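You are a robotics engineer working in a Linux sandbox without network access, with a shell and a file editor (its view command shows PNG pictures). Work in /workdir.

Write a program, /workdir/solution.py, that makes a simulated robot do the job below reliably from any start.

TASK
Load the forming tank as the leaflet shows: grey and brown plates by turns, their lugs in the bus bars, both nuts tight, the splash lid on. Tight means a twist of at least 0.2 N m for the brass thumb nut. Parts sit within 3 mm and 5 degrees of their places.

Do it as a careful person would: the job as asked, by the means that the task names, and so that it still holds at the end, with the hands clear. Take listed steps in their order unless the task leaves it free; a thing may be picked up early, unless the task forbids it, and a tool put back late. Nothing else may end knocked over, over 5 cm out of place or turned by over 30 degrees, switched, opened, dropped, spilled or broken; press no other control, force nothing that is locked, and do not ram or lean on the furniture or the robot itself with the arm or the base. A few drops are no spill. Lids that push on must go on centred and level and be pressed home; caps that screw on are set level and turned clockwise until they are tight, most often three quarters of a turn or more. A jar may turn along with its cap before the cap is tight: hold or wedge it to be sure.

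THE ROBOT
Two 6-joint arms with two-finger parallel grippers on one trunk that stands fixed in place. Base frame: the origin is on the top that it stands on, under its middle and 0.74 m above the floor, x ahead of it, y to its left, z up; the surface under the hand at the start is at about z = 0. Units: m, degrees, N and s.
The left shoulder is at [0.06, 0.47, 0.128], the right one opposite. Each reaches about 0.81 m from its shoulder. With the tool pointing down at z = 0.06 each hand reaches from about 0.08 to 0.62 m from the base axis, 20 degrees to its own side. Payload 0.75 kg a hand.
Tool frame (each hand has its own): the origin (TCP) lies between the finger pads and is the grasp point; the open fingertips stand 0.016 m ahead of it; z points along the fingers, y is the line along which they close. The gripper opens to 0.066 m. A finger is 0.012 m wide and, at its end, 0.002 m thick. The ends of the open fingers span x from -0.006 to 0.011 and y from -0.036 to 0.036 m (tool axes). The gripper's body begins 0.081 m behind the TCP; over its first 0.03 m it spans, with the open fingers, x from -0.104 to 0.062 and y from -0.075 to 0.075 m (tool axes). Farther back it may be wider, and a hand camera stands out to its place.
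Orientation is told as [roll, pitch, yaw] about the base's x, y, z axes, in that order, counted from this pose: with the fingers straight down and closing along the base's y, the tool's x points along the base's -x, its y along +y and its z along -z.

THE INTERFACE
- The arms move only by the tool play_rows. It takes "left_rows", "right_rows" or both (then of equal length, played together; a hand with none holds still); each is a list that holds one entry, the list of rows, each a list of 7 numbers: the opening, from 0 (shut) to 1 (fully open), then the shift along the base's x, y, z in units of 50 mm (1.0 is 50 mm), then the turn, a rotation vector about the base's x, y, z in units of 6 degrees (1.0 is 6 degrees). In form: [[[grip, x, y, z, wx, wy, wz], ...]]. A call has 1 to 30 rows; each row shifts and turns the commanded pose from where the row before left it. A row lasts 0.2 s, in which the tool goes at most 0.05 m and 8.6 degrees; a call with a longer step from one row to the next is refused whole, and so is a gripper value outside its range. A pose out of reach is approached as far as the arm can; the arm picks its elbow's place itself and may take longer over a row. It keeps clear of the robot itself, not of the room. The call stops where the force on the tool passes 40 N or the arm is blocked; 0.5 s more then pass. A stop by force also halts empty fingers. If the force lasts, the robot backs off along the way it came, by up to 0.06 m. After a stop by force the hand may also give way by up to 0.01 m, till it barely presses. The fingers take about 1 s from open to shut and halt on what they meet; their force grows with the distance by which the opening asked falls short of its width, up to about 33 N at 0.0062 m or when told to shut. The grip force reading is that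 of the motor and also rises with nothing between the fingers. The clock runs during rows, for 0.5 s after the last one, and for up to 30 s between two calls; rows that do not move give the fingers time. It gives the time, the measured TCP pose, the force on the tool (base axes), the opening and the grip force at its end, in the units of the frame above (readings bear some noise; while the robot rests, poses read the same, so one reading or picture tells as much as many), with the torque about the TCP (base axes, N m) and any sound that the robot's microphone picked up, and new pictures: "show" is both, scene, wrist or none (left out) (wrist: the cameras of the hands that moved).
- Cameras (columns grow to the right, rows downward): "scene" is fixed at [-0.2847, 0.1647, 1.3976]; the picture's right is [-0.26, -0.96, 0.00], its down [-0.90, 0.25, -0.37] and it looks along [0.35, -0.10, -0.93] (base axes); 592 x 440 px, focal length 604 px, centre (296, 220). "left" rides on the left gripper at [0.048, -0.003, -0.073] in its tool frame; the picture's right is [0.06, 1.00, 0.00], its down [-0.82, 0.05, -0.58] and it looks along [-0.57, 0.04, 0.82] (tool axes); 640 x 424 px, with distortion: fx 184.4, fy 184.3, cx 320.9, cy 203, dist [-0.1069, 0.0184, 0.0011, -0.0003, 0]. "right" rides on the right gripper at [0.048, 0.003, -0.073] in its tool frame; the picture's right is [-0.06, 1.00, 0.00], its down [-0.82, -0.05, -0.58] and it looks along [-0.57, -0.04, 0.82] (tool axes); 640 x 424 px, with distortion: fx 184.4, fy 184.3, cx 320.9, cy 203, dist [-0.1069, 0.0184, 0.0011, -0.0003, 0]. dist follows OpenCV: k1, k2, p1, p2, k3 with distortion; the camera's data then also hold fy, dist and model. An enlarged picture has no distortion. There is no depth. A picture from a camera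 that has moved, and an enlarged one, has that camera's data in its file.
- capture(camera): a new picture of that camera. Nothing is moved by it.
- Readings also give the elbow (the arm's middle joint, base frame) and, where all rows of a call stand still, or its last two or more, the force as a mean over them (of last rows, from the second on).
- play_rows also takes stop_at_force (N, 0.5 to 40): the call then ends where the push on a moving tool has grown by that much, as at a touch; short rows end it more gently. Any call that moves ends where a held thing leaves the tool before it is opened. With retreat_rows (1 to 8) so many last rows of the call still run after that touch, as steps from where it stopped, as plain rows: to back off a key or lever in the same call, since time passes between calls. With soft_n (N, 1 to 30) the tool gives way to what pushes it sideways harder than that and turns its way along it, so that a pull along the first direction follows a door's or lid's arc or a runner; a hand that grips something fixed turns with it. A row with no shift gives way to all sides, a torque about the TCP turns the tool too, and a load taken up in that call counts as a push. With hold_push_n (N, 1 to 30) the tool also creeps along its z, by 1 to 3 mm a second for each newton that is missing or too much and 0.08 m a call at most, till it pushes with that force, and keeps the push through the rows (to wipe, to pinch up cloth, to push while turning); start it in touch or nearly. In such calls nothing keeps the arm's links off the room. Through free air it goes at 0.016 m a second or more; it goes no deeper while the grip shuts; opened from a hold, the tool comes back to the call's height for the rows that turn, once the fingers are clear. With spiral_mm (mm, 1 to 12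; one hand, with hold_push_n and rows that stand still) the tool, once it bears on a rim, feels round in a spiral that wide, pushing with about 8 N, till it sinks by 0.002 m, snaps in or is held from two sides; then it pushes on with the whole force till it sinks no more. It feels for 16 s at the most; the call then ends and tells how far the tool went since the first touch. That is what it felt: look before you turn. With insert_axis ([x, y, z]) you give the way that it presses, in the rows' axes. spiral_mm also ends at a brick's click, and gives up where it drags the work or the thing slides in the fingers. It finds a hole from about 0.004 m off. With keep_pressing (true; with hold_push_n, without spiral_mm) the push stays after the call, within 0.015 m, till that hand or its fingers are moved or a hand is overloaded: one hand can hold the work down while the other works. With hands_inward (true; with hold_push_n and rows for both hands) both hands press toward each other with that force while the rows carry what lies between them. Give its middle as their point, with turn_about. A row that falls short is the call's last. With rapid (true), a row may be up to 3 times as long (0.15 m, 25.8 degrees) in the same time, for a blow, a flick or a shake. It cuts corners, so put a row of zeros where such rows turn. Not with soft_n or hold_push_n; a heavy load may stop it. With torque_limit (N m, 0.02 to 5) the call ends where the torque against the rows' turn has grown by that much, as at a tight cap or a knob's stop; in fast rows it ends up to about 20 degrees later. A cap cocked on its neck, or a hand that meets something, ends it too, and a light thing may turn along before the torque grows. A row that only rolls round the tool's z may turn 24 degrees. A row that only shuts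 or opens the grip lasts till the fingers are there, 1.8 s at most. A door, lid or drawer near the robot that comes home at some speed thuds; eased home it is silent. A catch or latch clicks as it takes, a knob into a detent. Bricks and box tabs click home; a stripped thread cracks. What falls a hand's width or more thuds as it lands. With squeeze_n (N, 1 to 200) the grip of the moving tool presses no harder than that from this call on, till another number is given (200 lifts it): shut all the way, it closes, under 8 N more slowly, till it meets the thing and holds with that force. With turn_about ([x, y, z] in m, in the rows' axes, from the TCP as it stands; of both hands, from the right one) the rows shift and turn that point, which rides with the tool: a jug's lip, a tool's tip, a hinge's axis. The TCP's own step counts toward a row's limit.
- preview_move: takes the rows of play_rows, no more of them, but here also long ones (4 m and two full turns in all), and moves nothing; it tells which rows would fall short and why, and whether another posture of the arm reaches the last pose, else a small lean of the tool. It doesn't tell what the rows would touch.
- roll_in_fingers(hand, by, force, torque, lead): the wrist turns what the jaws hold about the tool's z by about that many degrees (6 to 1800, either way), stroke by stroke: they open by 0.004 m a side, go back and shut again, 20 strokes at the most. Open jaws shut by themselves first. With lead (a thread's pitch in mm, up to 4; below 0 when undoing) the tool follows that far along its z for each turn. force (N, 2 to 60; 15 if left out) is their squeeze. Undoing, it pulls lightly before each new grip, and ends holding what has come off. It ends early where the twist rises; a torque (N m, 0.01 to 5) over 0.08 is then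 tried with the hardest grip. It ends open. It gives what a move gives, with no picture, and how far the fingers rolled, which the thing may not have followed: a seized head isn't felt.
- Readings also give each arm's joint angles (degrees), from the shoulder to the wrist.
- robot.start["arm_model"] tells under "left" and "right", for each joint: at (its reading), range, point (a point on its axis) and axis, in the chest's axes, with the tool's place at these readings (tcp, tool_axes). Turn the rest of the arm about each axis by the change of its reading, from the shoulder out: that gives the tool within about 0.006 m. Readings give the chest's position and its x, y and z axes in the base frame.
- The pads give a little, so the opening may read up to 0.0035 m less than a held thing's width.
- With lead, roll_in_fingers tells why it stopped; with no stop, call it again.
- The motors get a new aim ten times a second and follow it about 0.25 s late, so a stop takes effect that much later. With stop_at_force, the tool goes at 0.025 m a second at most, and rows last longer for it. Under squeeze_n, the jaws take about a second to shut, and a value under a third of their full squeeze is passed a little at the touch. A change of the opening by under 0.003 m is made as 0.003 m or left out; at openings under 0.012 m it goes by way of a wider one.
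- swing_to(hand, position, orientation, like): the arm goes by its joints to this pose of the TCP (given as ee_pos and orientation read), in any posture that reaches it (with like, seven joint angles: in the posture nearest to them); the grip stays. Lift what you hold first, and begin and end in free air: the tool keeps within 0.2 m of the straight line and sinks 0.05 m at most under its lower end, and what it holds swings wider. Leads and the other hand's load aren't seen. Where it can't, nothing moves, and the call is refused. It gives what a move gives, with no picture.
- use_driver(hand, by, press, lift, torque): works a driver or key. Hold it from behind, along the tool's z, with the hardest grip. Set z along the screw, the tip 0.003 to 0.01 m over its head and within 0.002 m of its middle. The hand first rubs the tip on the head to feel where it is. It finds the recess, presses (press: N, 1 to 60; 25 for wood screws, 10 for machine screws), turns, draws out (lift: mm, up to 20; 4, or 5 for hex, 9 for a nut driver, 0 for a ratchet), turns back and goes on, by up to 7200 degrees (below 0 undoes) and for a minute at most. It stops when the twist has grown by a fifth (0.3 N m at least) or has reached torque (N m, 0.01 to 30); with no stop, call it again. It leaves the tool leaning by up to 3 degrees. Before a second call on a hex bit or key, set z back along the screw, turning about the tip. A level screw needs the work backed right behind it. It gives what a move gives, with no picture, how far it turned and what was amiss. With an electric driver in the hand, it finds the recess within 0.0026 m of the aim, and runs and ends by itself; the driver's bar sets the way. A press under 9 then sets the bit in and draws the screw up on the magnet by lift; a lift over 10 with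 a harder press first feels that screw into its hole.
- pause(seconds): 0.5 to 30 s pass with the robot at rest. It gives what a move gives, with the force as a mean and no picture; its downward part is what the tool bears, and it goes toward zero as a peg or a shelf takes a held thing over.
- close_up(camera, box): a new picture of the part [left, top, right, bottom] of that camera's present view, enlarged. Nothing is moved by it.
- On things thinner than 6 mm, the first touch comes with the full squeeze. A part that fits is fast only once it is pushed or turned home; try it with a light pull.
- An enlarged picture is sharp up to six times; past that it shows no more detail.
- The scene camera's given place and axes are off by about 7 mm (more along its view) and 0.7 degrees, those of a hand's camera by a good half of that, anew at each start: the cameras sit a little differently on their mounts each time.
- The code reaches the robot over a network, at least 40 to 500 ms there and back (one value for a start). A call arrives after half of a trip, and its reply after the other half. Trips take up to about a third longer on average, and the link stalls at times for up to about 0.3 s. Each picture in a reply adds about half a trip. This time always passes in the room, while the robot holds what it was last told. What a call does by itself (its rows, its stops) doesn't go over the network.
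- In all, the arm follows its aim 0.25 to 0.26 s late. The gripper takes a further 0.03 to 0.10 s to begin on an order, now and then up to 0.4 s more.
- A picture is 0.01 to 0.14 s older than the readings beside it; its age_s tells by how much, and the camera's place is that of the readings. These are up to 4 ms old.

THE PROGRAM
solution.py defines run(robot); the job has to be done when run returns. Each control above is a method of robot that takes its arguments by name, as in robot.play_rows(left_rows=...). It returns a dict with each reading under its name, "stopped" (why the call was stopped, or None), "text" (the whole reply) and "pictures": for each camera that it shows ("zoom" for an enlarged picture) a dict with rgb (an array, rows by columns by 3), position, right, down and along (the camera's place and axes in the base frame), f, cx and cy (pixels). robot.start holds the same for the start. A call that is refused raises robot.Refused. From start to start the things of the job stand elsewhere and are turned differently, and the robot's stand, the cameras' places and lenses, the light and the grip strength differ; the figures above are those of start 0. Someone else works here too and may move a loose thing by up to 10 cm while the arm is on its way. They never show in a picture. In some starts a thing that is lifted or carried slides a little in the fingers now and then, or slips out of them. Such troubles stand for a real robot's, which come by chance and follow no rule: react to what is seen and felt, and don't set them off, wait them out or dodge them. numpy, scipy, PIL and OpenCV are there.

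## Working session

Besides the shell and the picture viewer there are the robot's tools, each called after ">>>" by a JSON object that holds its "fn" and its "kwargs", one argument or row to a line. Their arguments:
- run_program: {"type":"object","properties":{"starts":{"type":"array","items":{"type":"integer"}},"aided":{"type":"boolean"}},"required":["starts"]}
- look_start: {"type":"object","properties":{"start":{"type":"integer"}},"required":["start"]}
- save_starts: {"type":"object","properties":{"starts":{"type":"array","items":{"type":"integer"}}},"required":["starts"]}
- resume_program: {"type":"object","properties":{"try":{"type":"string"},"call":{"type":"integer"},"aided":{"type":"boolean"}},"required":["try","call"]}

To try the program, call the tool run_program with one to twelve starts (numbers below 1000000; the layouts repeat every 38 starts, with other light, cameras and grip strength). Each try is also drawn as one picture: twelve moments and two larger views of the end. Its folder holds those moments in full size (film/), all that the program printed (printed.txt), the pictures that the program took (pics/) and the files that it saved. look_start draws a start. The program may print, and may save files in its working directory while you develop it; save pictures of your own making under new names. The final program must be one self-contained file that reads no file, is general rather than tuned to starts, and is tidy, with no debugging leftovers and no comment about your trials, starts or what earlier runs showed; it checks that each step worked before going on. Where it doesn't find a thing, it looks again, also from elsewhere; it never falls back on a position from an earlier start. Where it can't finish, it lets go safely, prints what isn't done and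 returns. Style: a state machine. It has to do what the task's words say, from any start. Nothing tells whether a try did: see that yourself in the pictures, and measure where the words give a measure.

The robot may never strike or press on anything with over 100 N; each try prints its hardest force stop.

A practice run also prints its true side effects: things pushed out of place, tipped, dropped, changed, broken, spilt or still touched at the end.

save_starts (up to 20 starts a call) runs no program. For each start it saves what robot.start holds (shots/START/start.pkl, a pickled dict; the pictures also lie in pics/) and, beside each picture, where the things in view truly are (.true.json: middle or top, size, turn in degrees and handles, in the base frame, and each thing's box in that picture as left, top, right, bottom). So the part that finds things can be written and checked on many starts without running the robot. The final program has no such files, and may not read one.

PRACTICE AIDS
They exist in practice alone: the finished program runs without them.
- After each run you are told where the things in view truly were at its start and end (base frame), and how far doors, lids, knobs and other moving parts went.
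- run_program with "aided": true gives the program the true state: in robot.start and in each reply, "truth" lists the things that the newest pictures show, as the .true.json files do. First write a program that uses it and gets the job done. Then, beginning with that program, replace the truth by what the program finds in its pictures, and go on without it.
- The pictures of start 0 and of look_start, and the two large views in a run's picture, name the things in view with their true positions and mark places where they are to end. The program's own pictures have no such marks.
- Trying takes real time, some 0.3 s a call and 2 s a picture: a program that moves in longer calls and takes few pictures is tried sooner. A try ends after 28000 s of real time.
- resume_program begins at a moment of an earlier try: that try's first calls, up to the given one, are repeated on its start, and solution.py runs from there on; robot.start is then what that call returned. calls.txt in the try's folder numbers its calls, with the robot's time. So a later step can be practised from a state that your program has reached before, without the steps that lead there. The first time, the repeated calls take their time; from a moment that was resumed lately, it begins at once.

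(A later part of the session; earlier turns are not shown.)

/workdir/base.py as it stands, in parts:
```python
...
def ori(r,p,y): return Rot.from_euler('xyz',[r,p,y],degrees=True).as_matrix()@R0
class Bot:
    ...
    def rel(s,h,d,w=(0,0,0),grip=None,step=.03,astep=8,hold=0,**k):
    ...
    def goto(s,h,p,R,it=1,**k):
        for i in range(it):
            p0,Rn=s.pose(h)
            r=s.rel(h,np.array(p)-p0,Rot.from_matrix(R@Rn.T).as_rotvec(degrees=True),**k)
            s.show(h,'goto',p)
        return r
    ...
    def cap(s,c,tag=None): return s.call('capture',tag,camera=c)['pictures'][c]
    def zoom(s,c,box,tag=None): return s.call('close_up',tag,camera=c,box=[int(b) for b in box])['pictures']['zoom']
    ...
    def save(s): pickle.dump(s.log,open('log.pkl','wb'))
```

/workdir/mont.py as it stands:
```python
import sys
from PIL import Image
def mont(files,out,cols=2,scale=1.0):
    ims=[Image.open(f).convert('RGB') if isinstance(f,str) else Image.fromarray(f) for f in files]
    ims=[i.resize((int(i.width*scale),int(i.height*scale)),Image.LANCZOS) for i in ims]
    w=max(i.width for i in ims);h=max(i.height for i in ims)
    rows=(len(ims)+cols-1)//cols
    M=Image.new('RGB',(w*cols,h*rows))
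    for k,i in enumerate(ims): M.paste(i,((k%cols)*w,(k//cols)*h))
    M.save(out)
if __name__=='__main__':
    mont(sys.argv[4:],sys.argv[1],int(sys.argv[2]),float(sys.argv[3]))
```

```bash
cd /workdir; ls runs/006_start8/pics | grep png; python3 mont.py v/a.png 3 1.1 runs/006_start{8,21,26,32,6}/pics/004_zoom.png runs/006_start8/pics/007_zoom.png runs/006_start26/pics/007_zoom.png runs/006_start32/pics/007_zoom.png runs/006_start21/pics/008_zoom.png
```

```text
000_left.png
000_right.png
000_scene.png
004_scene.png
005_zoom.png
006_zoom.png
007_zoom.png
008_zoom.png
009_zoom.png
010_zoom.png
011_zoom.pngTraceback (most recent call last):
  File "/workdir/mont.py", line 12, in <module>
    mont(sys.argv[4:],sys.argv[1],int(sys.argv[2]),float(sys.argv[3]))
    ~~~~^^^^^^^^^^^^^^^^^^^^^^^^^^^^^^^^^^^^^^^^^^^^^^^^^^^^^^^^^^^^^^
  File "/workdir/mont.py", line 4, in mont
    ims=[Image.open(f).convert('RGB') if isinstance(f,str) else Image.fromarray(f) for f in files]
         ~~~~~~~~~~^^^
    fp = builtins.open(filename, "rb")
FileNotFoundError: [Errno 2] No such file or directory: 'runs/006_start8/pics/004_zoom.png'
```

View /workdir/v/a.png

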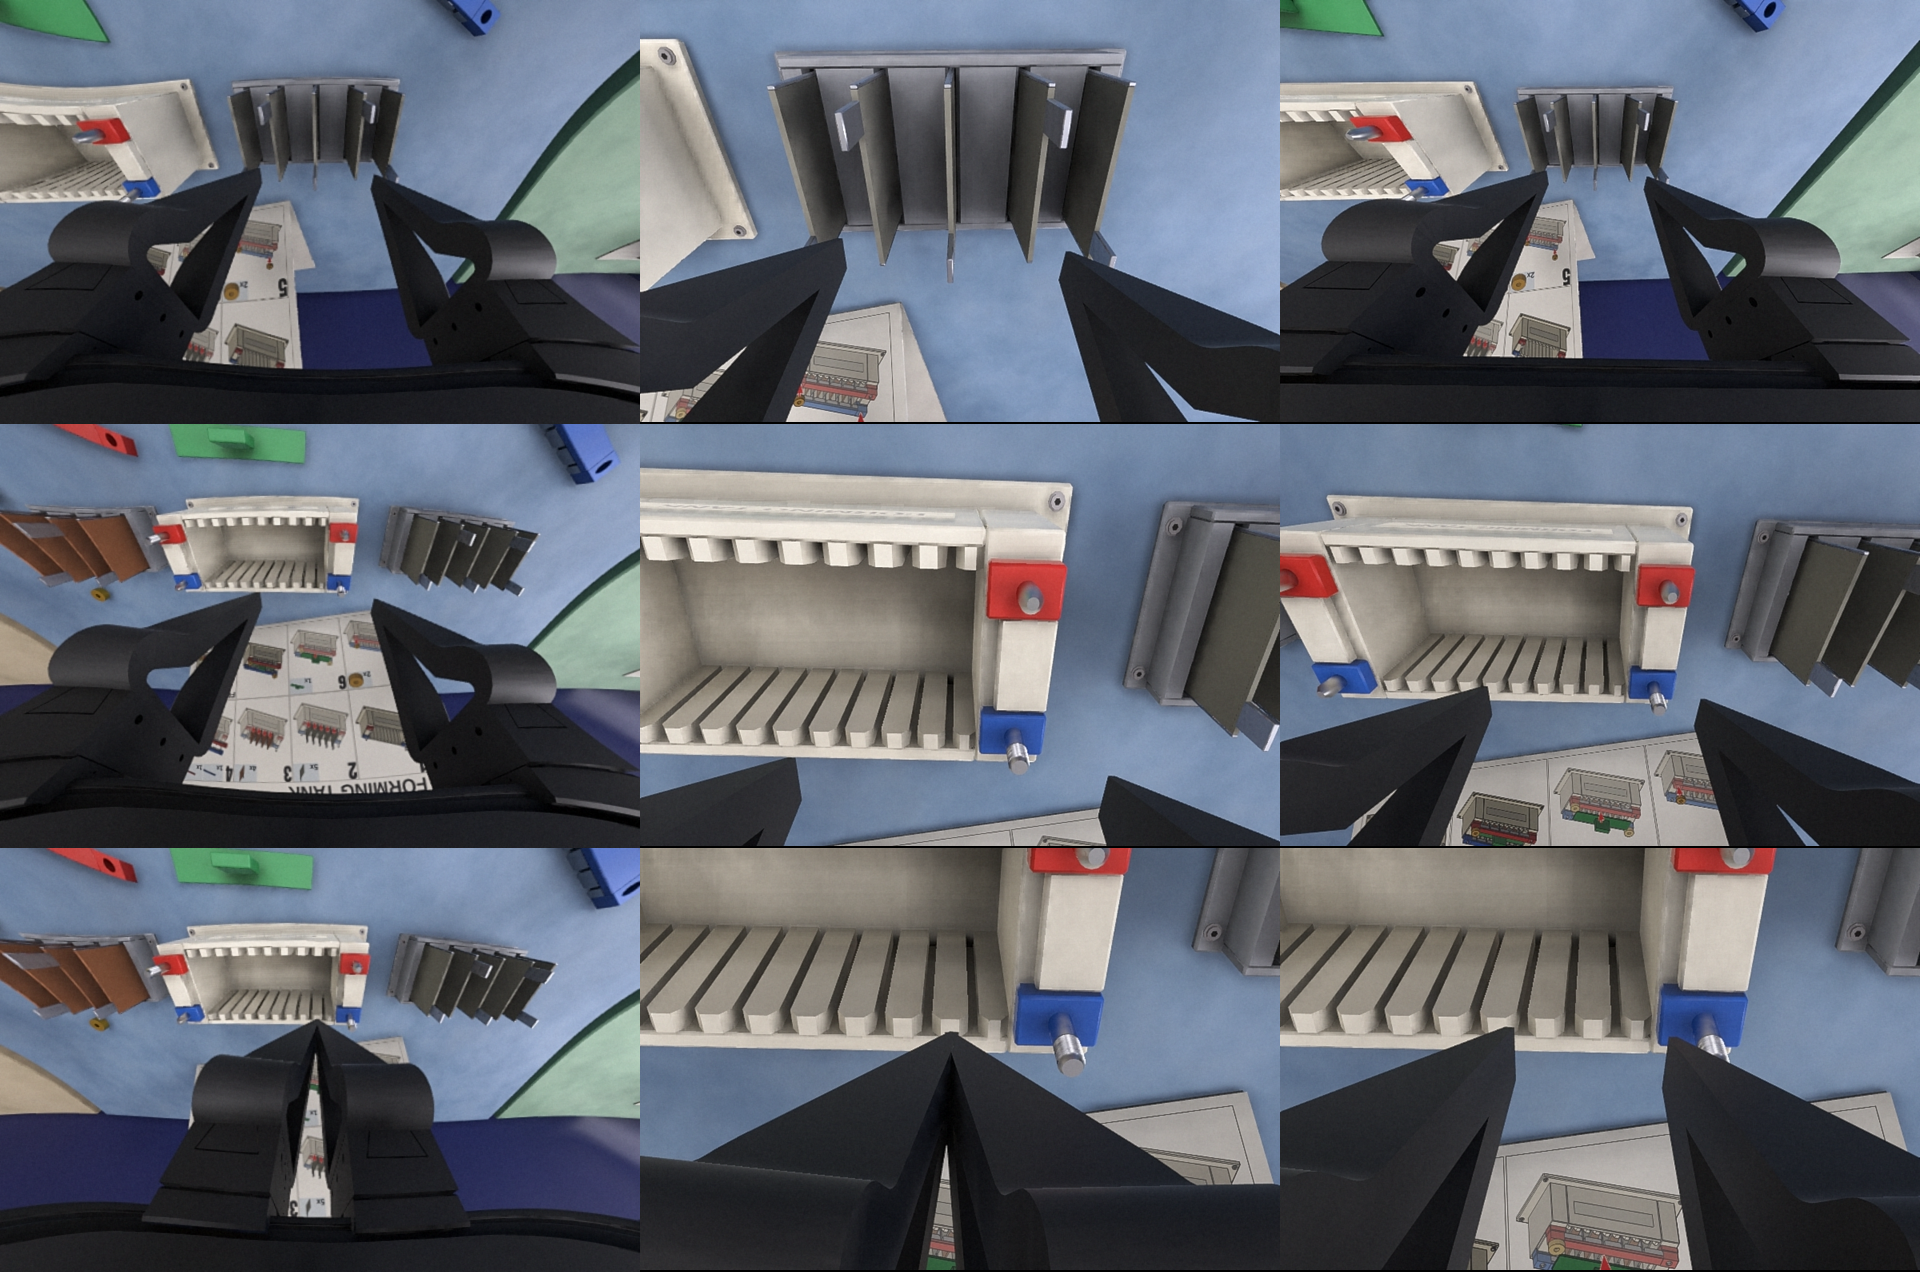

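```bash
cd /workdir; rm v/a.png; python3 mont.py v/a.png 3 1.1 runs/006_start{8,21,26,32,6}/pics/005_zoom.png runs/006_start8/pics/008_zoom.png runs/006_start26/pics/008_zoom.png runs/006_start8/pics/006_zoom.png runs/006_start21/pics/009_zoom.png
```

```text
(no output)
```

View /workdir/v/a.png

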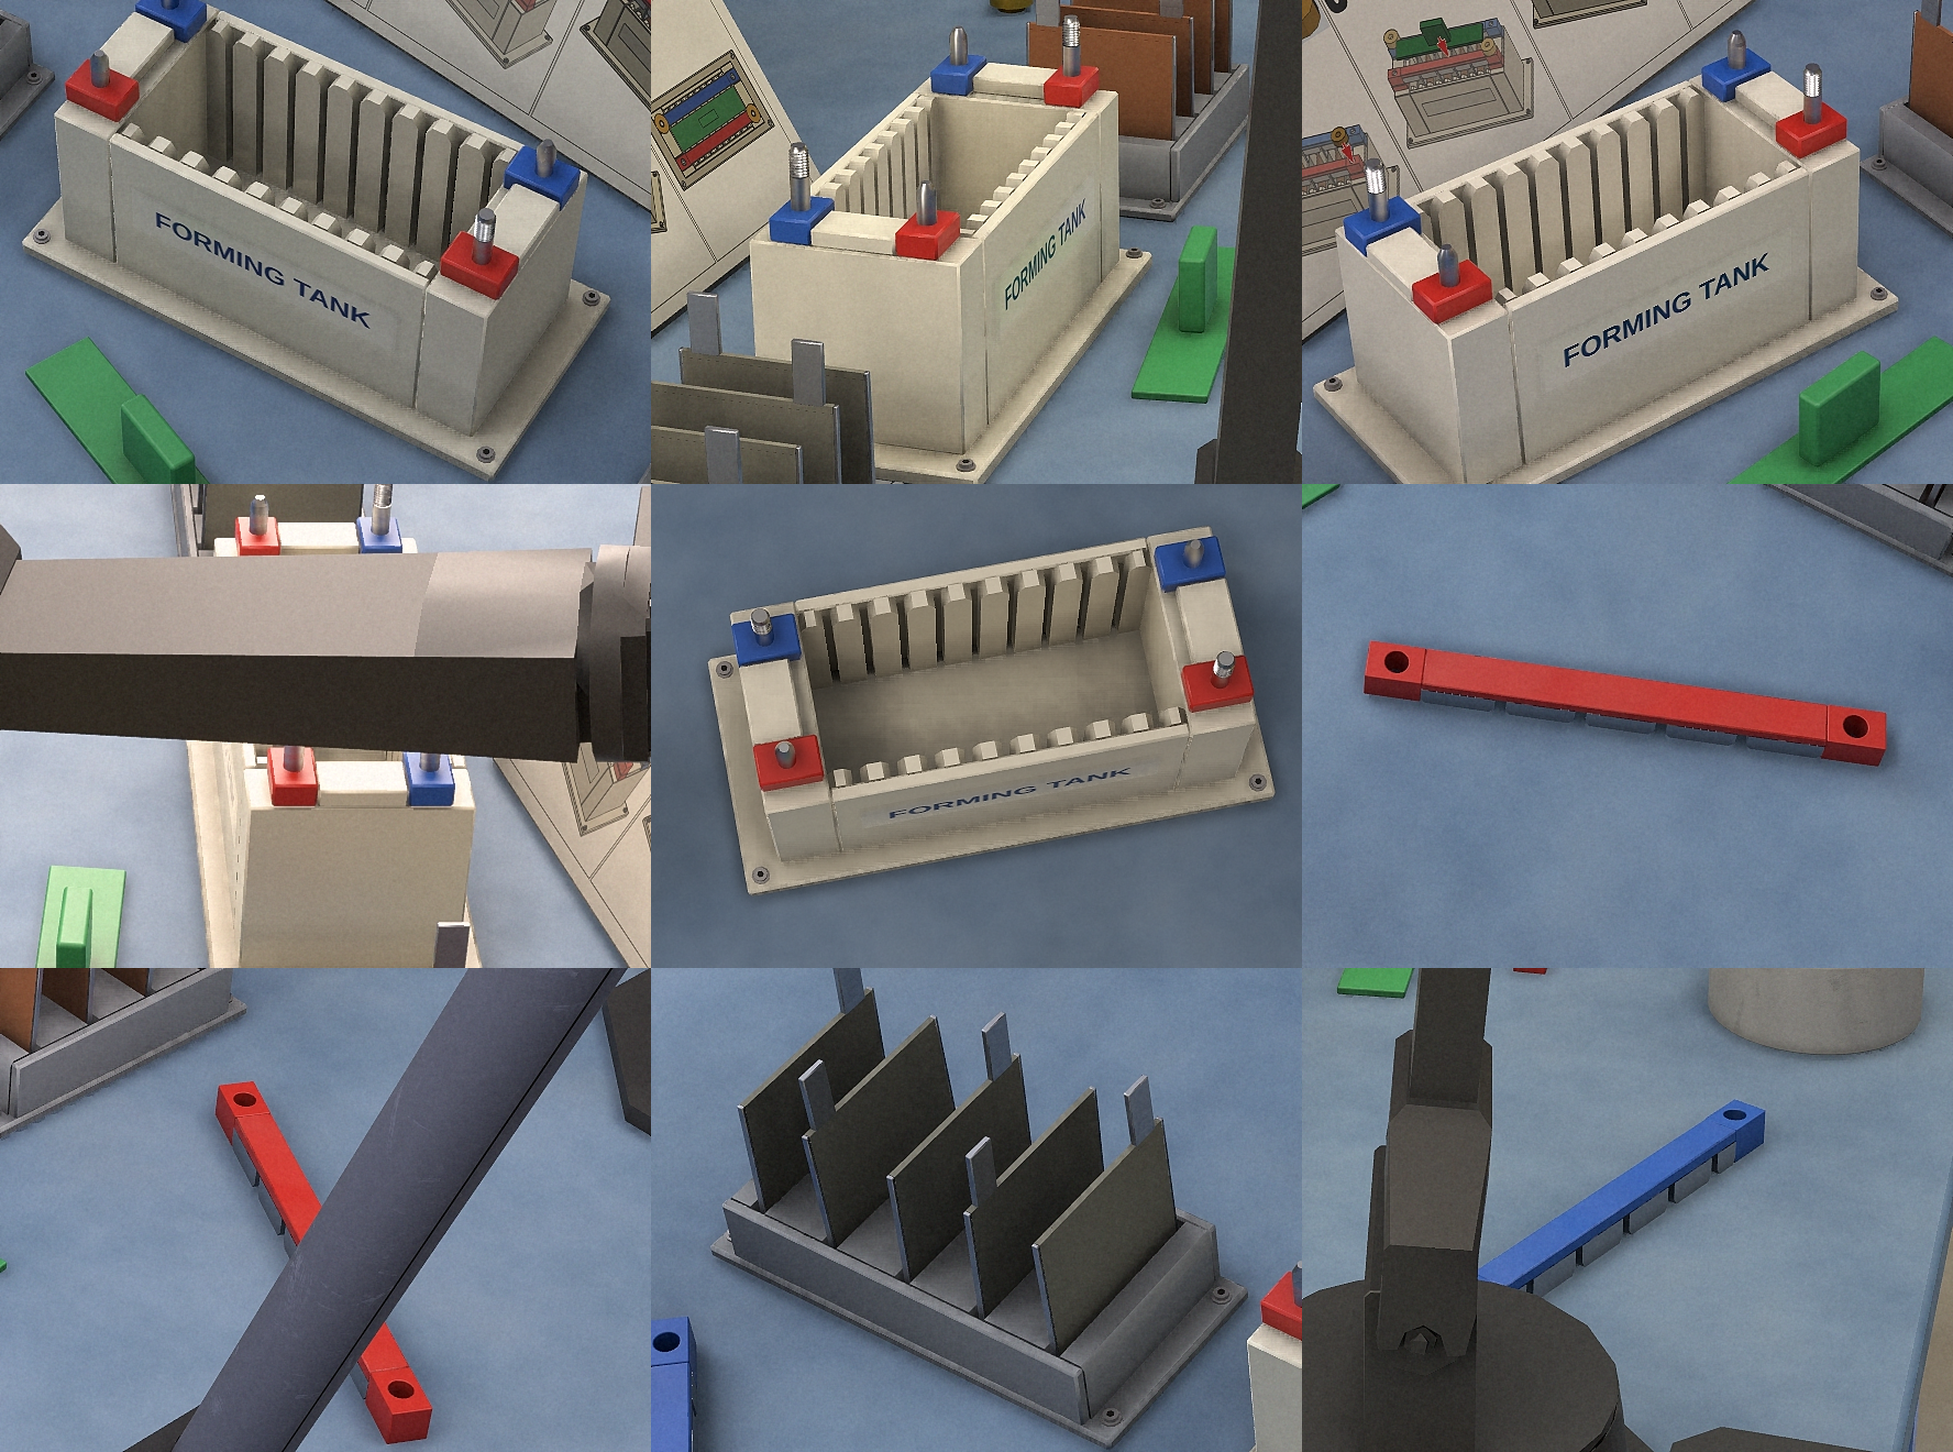

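```bash
cd /workdir
cat > vis.py <<'E'
import numpy as np, cv2
from scipy.spatial import ConvexHull
from scipy.spatial.transform import Rotation as Rot
MM=0.001
def pose(p=(0,0,0),R=None):
    T=np.eye(4); T[:3,3]=p
    if R is not None: T[:3,:3]=R
    return T
def rot(v): return Rot.from_rotvec(v,degrees=True).as_matrix()
def inv(T): return pose(-T[:3,:3].T@T[:3,3],T[:3,:3].T)
def apply(T,P): return np.asarray(P,float)@T[:3,:3].T+T[:3,3]
def twist(x): return pose(x[:3],Rot.from_rotvec(x[3:]).as_matrix())
def untwist(T): return np.r_[T[:3,3],Rot.from_matrix(T[:3,:3]).as_rotvec()]
class Pic:
    def __init__(s,d):
        s.rgb=d['rgb']; s.f=d['f']; s.cx=d['cx']; s.cy=d['cy']; s.dist=d.get('dist')
        R=np.array([d['right'],d['down'],d['along']]).T
        s.T=pose(d['position'],Rot.from_matrix(R).as_matrix())
        s.h,s.w=s.rgb.shape[:2]
    def project(s,C):
        z=np.maximum(C[...,2],1e-4); x=C[...,0]/z; y=C[...,1]/z
        if s.dist is not None:
            k1,k2,p1,p2,k3=s.dist; r2=x*x+y*y; g=1+r2*(k1+r2*(k2+r2*k3))
            x,y=x*g+2*p1*x*y+p2*(r2+2*x*x),y*g+p1*(r2+2*y*y)+2*p2*x*y
        return np.stack([s.cx+s.f*x,s.cy+s.f*y],-1)
    def rays(s,uv):
        K=np.array([[s.f,0,s.cx],[0,s.f,s.cy],[0,0,1]])
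        xy=cv2.undistortPoints(np.array(uv,float).reshape(-1,1,2),K,None if s.dist is None else np.array(s.dist))[:,0]
        return np.c_[xy,np.ones(len(xy))]
E
cat > ba1.py <<'E'
import pickle,numpy as np
from vis import *
from scipy.optimize import least_squares
from PIL import Image
np.set_printoptions(precision=2,suppress=True,linewidth=170)
import json
def load(run,n):
    d=json.load(open(f'runs/{run}/pics/{n}.json')); d['rgb']=np.array(Image.open(f'runs/{run}/pics/{n}.png').convert('RGB')); return Pic(d)
if __name__=='__main__':
  # name -> params ; sx,sy signs
  V=[]
  def cell(c,r,pts,sc=1.1,W=651,H=484): return [(n,a,b,((u-c*W+.5)/sc-.5,(v-r*H+.5)/sc-.5)) for n,a,b,u,v in pts]
  V.append((load('006_start8','005_zoom'),(.305,.0255),cell(0,0,[('scr',-1,1,41,236),('scr',-1,-1,486,454),('scr',1,-1,591,297),('stud',-1,-1,486,215),('pin',-1,1,99,54),('pin',1,-1,547,143),('top',-1,-1,485,314),('top',-1,1,53,109),('foot',-1,-1,473,437),('base',-1,1,22,239),('base',-1,-1,492,473),('base',1,-1,615,296),('pedO',-1,-1,498,279),('pedI',-1,-1,441,255),('pedO',-1,1,66,78)])))
  V.append((load('006_start21','005_zoom'),(.305,.026),cell(1,0,[('scr',-1,1,965,464),('scr',-1,-1,1133,253),('stud',-1,-1,1072,18),('stud',1,1,799,146),('pin',-1,1,927,183),('pin',1,-1,958,30),('top',-1,1,960,263),('top',1,1,750,240),('top',-1,-1,1116,92),('foot',-1,1,964,450),('base',-1,-1,1151,252),('pedO',-1,1,937,233)])))
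  V.append((load('006_start26','005_zoom'),(.305,.0255),cell(2,0,[('scr',1,1,1332,383),('scr',-1,-1,1878,293),('stud',-1,-1,1813,68),('stud',1,1,1374,163),('pin',-1,1,1447,248),('pin',1,-1,1737,33),('top',-1,1,1441,342),('top',1,1,1336,230),('top',-1,-1,1858,149),('foot',-1,-1,1857,292),('base',-1,-1,1897,302),('base',1,1,1313,381),('pedO',-1,1,1436,301),('pedO',-1,-1,1847,118)])))
  V.append((load('006_start6','005_zoom'),(.255,-.0245),cell(1,1,[('scr',1,1,724,668),('scr',-1,1,760,875),('scr',-1,-1,1257,782),('stud',1,1,760,616),('stud',-1,-1,1225,659),('base',1,1,708,660),('base',-1,1,750,890),('base',-1,-1,1275,790),('top',1,1,731,612),('top',1,-1,1209,527),('foot',-1,1,777,862),('foot',-1,-1,1245,780)])))
  V.append((load('004_start1','006_zoom'),(.305,-.0745),cell(0,0,[('scr',1,1,68,212),('scr',-1,1,64,484),('scr',-1,-1,745,489),('stud',1,1,133,122),('stud',-1,-1,723,286),('base',1,1,48,199),('base',-1,1,44,505),('base',-1,-1,766,510),('top',1,1,95,123),('top',1,-1,738,128),('top',-1,1,93,378),('top',-1,-1,748,384),('foot',-1,1,92,473),('foot',-1,-1,720,478)],1.4)))
  names=['scr','stud','pin','top','foot','base','pedO','pedI']
  P0=np.array([[48,115,7],[27,92,110],[27,92,100],[44,105,75],[44,105,4],[54,122,4],[37,105,87],[37,79,87]],float)
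  def res(x):
    P=x[:24].reshape(8,3);r=[(P[5,2]-4)*10]
    for k,(pic,t,pts) in enumerate(V):
        e=x[24+6*k:30+6*k]
        T=inv(pic.T@twist(e))
        r+=list(e[:3]/[.005,.005,.01]*.5)+list(e[3:]/np.radians(.6)*.5)
        for n,a,b,uv in pts:
            r+=list(pic.project(apply(T,P[names.index(n)]*[a,b,1]*MM+[*t,0]))-uv)
    return np.array(r)
  o=least_squares(res,np.r_[P0.ravel(),np.zeros(6*len(V))],loss='soft_l1',x_scale=np.r_[np.ones(24),np.ones(6*len(V))*.001])
  for n,p in zip(names,o.x[:24].reshape(8,3)):print(n,p)
  print(o.x[24:].reshape(-1,6)*[1e3,1e3,1e3,57,57,57],np.std(o.fun),np.abs(o.fun).max())
E
python3 ba1.py
```

```text
scr [ 48.95 112.83   5.46]
stud [ 27.01  90.98 125.61]
pin [ 26.83  90.52 115.35]
top [ 44.19 103.24  88.03]
foot [ 45.45 104.48   7.42]
base [ 55.17 119.38   4.  ]
pedO [ 35.19 102.57 100.28]
pedI [-37.48  43.51   1.77]
[[ 5.79 14.8   6.29 -0.2   0.    0.07]
 [ 3.93 -0.36 -1.41 -0.06  0.45 -0.14]
 [ 6.33 -9.67 -6.81 -0.09  0.19 -1.2 ]
 [ 6.18  7.27 -3.48 -0.39 -0.55  0.04]
 [-3.37  0.36  8.62 -0.62 -0.08 -0.56]] 1.1659870879831882 7.005952618130209
```

```bash
cd /workdir; cat base.py > solution.py; cat >> solution.py <<'E'
def run(robot):
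    b=Bot(robot)
    b.show=lambda *a,**k:None
    pickle.dump(robot.start,open('start.pkl','wb'))
    try:
        T=np.array([.255,-.0245,0])
        def look(h,p,o,tag,boxes=([150,30,490,255],)):
            b.goto(h,p,ori(*o),it=2)
            for bx in boxes: b.zoom(h,bx,tag)
        b.goto('right',[.3,-.4,.27],ori(0,0,0))
        b.goto('left',[.25,.24,.27],ori(0,0,0))
        look('left',[.255,.24,.15],(0,0,0),'rackL')
        look('left',[.255,.24,.16],(0,0,-90),'rackL')
        look('left',[.255,.24,.16],(0,0,-178),'rackL')
        look('left',[.255,.02,.18],(0,0,-178),'tank')
        look('left',[.255,.0,.17],(0,0,-90),'tank')
        look('left',[.255,-.0245,.165],(0,0,0),'tank',([100,0,540,290],[240,40,400,146],[240,120,400,226]))
        look('left',[.235,.06,.165],(0,0,0),'tank',([100,0,540,290],[300,50,460,156],[280,140,440,246]))
        look('left',[.19,.02,.17],(0,-25,0),'tank',([100,0,540,290],))
        look('left',[.082,.225,.17],(0,0,-58),'blue',([100,0,540,290],))
        look('left',[.082,.225,.06],(0,0,-58),'blue',([0,0,640,424],[240,60,400,166]))
        look('left',[.082,.225,.17],(0,0,-58),'blue',())
        look('left',[.25,.25,.25],(0,0,0),'x',())
        look('right',[.255,-.27,.15],(0,0,0),'rackR')
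        look('right',[.255,-.27,.16],(0,0,90),'rackR')
        look('right',[.255,-.27,.16],(0,0,178),'rackR')
        look('right',[.255,-.06,.18],(0,0,178),'tank')
        look('right',[.255,-.05,.17],(0,0,90),'tank')
        look('right',[.255,-.0245,.165],(0,0,0),'tank',([100,0,540,290],[240,40,400,146],[240,120,400,226]))
        look('right',[.228,-.115,.16],(0,0,0),'tank',([100,0,540,290],[260,110,380,190]))
        look('right',[.14,.0,.17],(0,0,0),'lid',([100,0,540,290],))
        look('right',[.354,-.4,.17],(0,0,0),'nut',())
        look('right',[.354,-.4,.05],(0,0,0),'nut',([260,110,380,190],))
        look('right',[.354,-.4,.2],(0,0,0),'nut',())
        look('right',[.25,-.10,.24],(0,-45,90),'x',())
        b.goto('left',[.25,.05,.2],ori(0,0,-90),it=2)
        b.cap('right','fing'); b.zoom('right',[200,60,440,220],'fing')
        b.rel('left',[0,0,0],grip=.2,hold=5)
        b.zoom('right',[200,60,440,220],'fing'); b.zoom('left',[260,130,380,210],'fingL')
        b.goto('left',[.25,.07,.2],ori(0,0,0),it=2)
        b.zoom('right',[200,60,440,220],'fing')
    finally:
        b.save()
E
```

```text
(no output)
```

>>> {"fn": "run_program", "kwargs": {
  "starts": [2]
}}

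```text
start 2: the program ran to its end; ended at 88 s after 87 calls; force stops 0; side effects: none; picture: runs/007_start2/film.png
truly, at the start (base frame, m): small negative plate middle [0.255, 0.306, 0.058], turned -90.0 degrees; small negative plate middle [0.255, 0.275, 0.058], turned 90.0 degrees; small negative plate middle [0.255, 0.238, 0.058], turned -90.0 degrees; small negative plate middle [0.255, 0.204, 0.058], turned 90.0 degrees; small negative plate middle [0.255, 0.173, 0.058], turned -90.0 degrees; small positive plate middle [0.255, -0.221, 0.058], turned -90.0 degrees; small positive plate middle [0.255, -0.252, 0.058], turned 90.0 degrees; small positive plate middle [0.255, -0.289, 0.058], turned -90.0 degrees; small positive plate middle [0.255, -0.323, 0.058], turned 90.0 degrees; red bus bar middle [0.152, -0.306, 0.008], turned -105.0 degrees; blue bus bar middle [0.082, 0.225, 0.008], turned 32.0 degrees; splash lid middle [0.135, 0.041, 0.02], turned -88.0 degrees; brass thumb nut middle [0.354, -0.4, 0.008], turned 47.0 degrees; brass thumb nut middle [0.291, -0.388, 0.008], turned 4.0 degrees; tank leaflet middle [0.474, -0.081, 0.133], turned -86.0 degrees
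truly, at the end (base frame, m): small negative plate middle [0.255, 0.306, 0.058], turned -90.0 degrees; small negative plate middle [0.255, 0.275, 0.058], turned 90.0 degrees; small negative plate middle [0.255, 0.238, 0.058], turned -90.0 degrees; small negative plate middle [0.255, 0.204, 0.058], turned 90.0 degrees; small negative plate middle [0.255, 0.173, 0.058], turned -90.0 degrees; small positive plate middle [0.255, -0.221, 0.058], turned -90.0 degrees; small positive plate middle [0.255, -0.252, 0.058], turned 90.0 degrees; small positive plate middle [0.255, -0.289, 0.058], turned -90.0 degrees; small positive plate middle [0.255, -0.323, 0.058], turned 90.0 degrees; red bus bar middle [0.152, -0.306, 0.008], turned -105.0 degrees; blue bus bar middle [0.082, 0.225, 0.008], turned 32.0 degrees; splash lid middle [0.135, 0.041, 0.02], turned -88.0 degrees; brass thumb nut middle [0.354, -0.4, 0.008], turned 47.0 degrees; tank leaflet middle [0.474, -0.081, 0.133], turned -86.0 degrees
```

```bash
cd /workdir; cat > lg.py <<'E'
import pickle,glob,sys
from vis import *
def pics(run):
    L=pickle.load(open(f'runs/{run}/log.pkl','rb'));out=[]
    for l in L:
        if l[0] in('close_up','capture'):
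            p=Pic(list(l[3]['pictures'].values())[0]);p.tag=l[1];p.cam=l[2]['camera'];p.state=l[4];out.append(p)
    return out
E
python3 -c "
from lg import *;from mont import mont
P=pics('007_start2');print([(i,p.cam,p.tag,int(p.f)) for i,p in enumerate(P)])
mont([P[i].rgb for i in (1,4,6,7,9,10,13,14,24,26,28,31)],'v/a.png',3,1)
"
```

```text
[(0, 'left', 'rackL', 293), (1, 'left', 'rackL', 293), (2, 'left', 'rackL', 293), (3, 'left', 'tank', 293), (4, 'left', 'tank', 293), (5, 'left', 'tank', 228), (6, 'left', 'tank', 623), (7, 'left', 'tank', 705), (8, 'left', 'tank', 228), (9, 'left', 'tank', 604), (10, 'left', 'tank', 693), (11, 'left', 'tank', 228), (12, 'left', 'blue', 228), (13, 'left', 'blue', 159), (14, 'left', 'blue', 650), (15, 'right', 'rackR', 293), (16, 'right', 'rackR', 293), (17, 'right', 'rackR', 293), (18, 'right', 'tank', 293), (19, 'right', 'tank', 293), (20, 'right', 'tank', 228), (21, 'right', 'tank', 623), (22, 'right', 'tank', 705), (23, 'right', 'tank', 228), (24, 'right', 'tank', 925), (25, 'right', 'lid', 228), (26, 'right', 'nut', 925), (27, 'right', 'fing', 184), (28, 'right', 'fing', 435), (29, 'right', 'fing', 435), (30, 'left', 'fingL', 944), (31, 'right', 'fing', 435)]
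```

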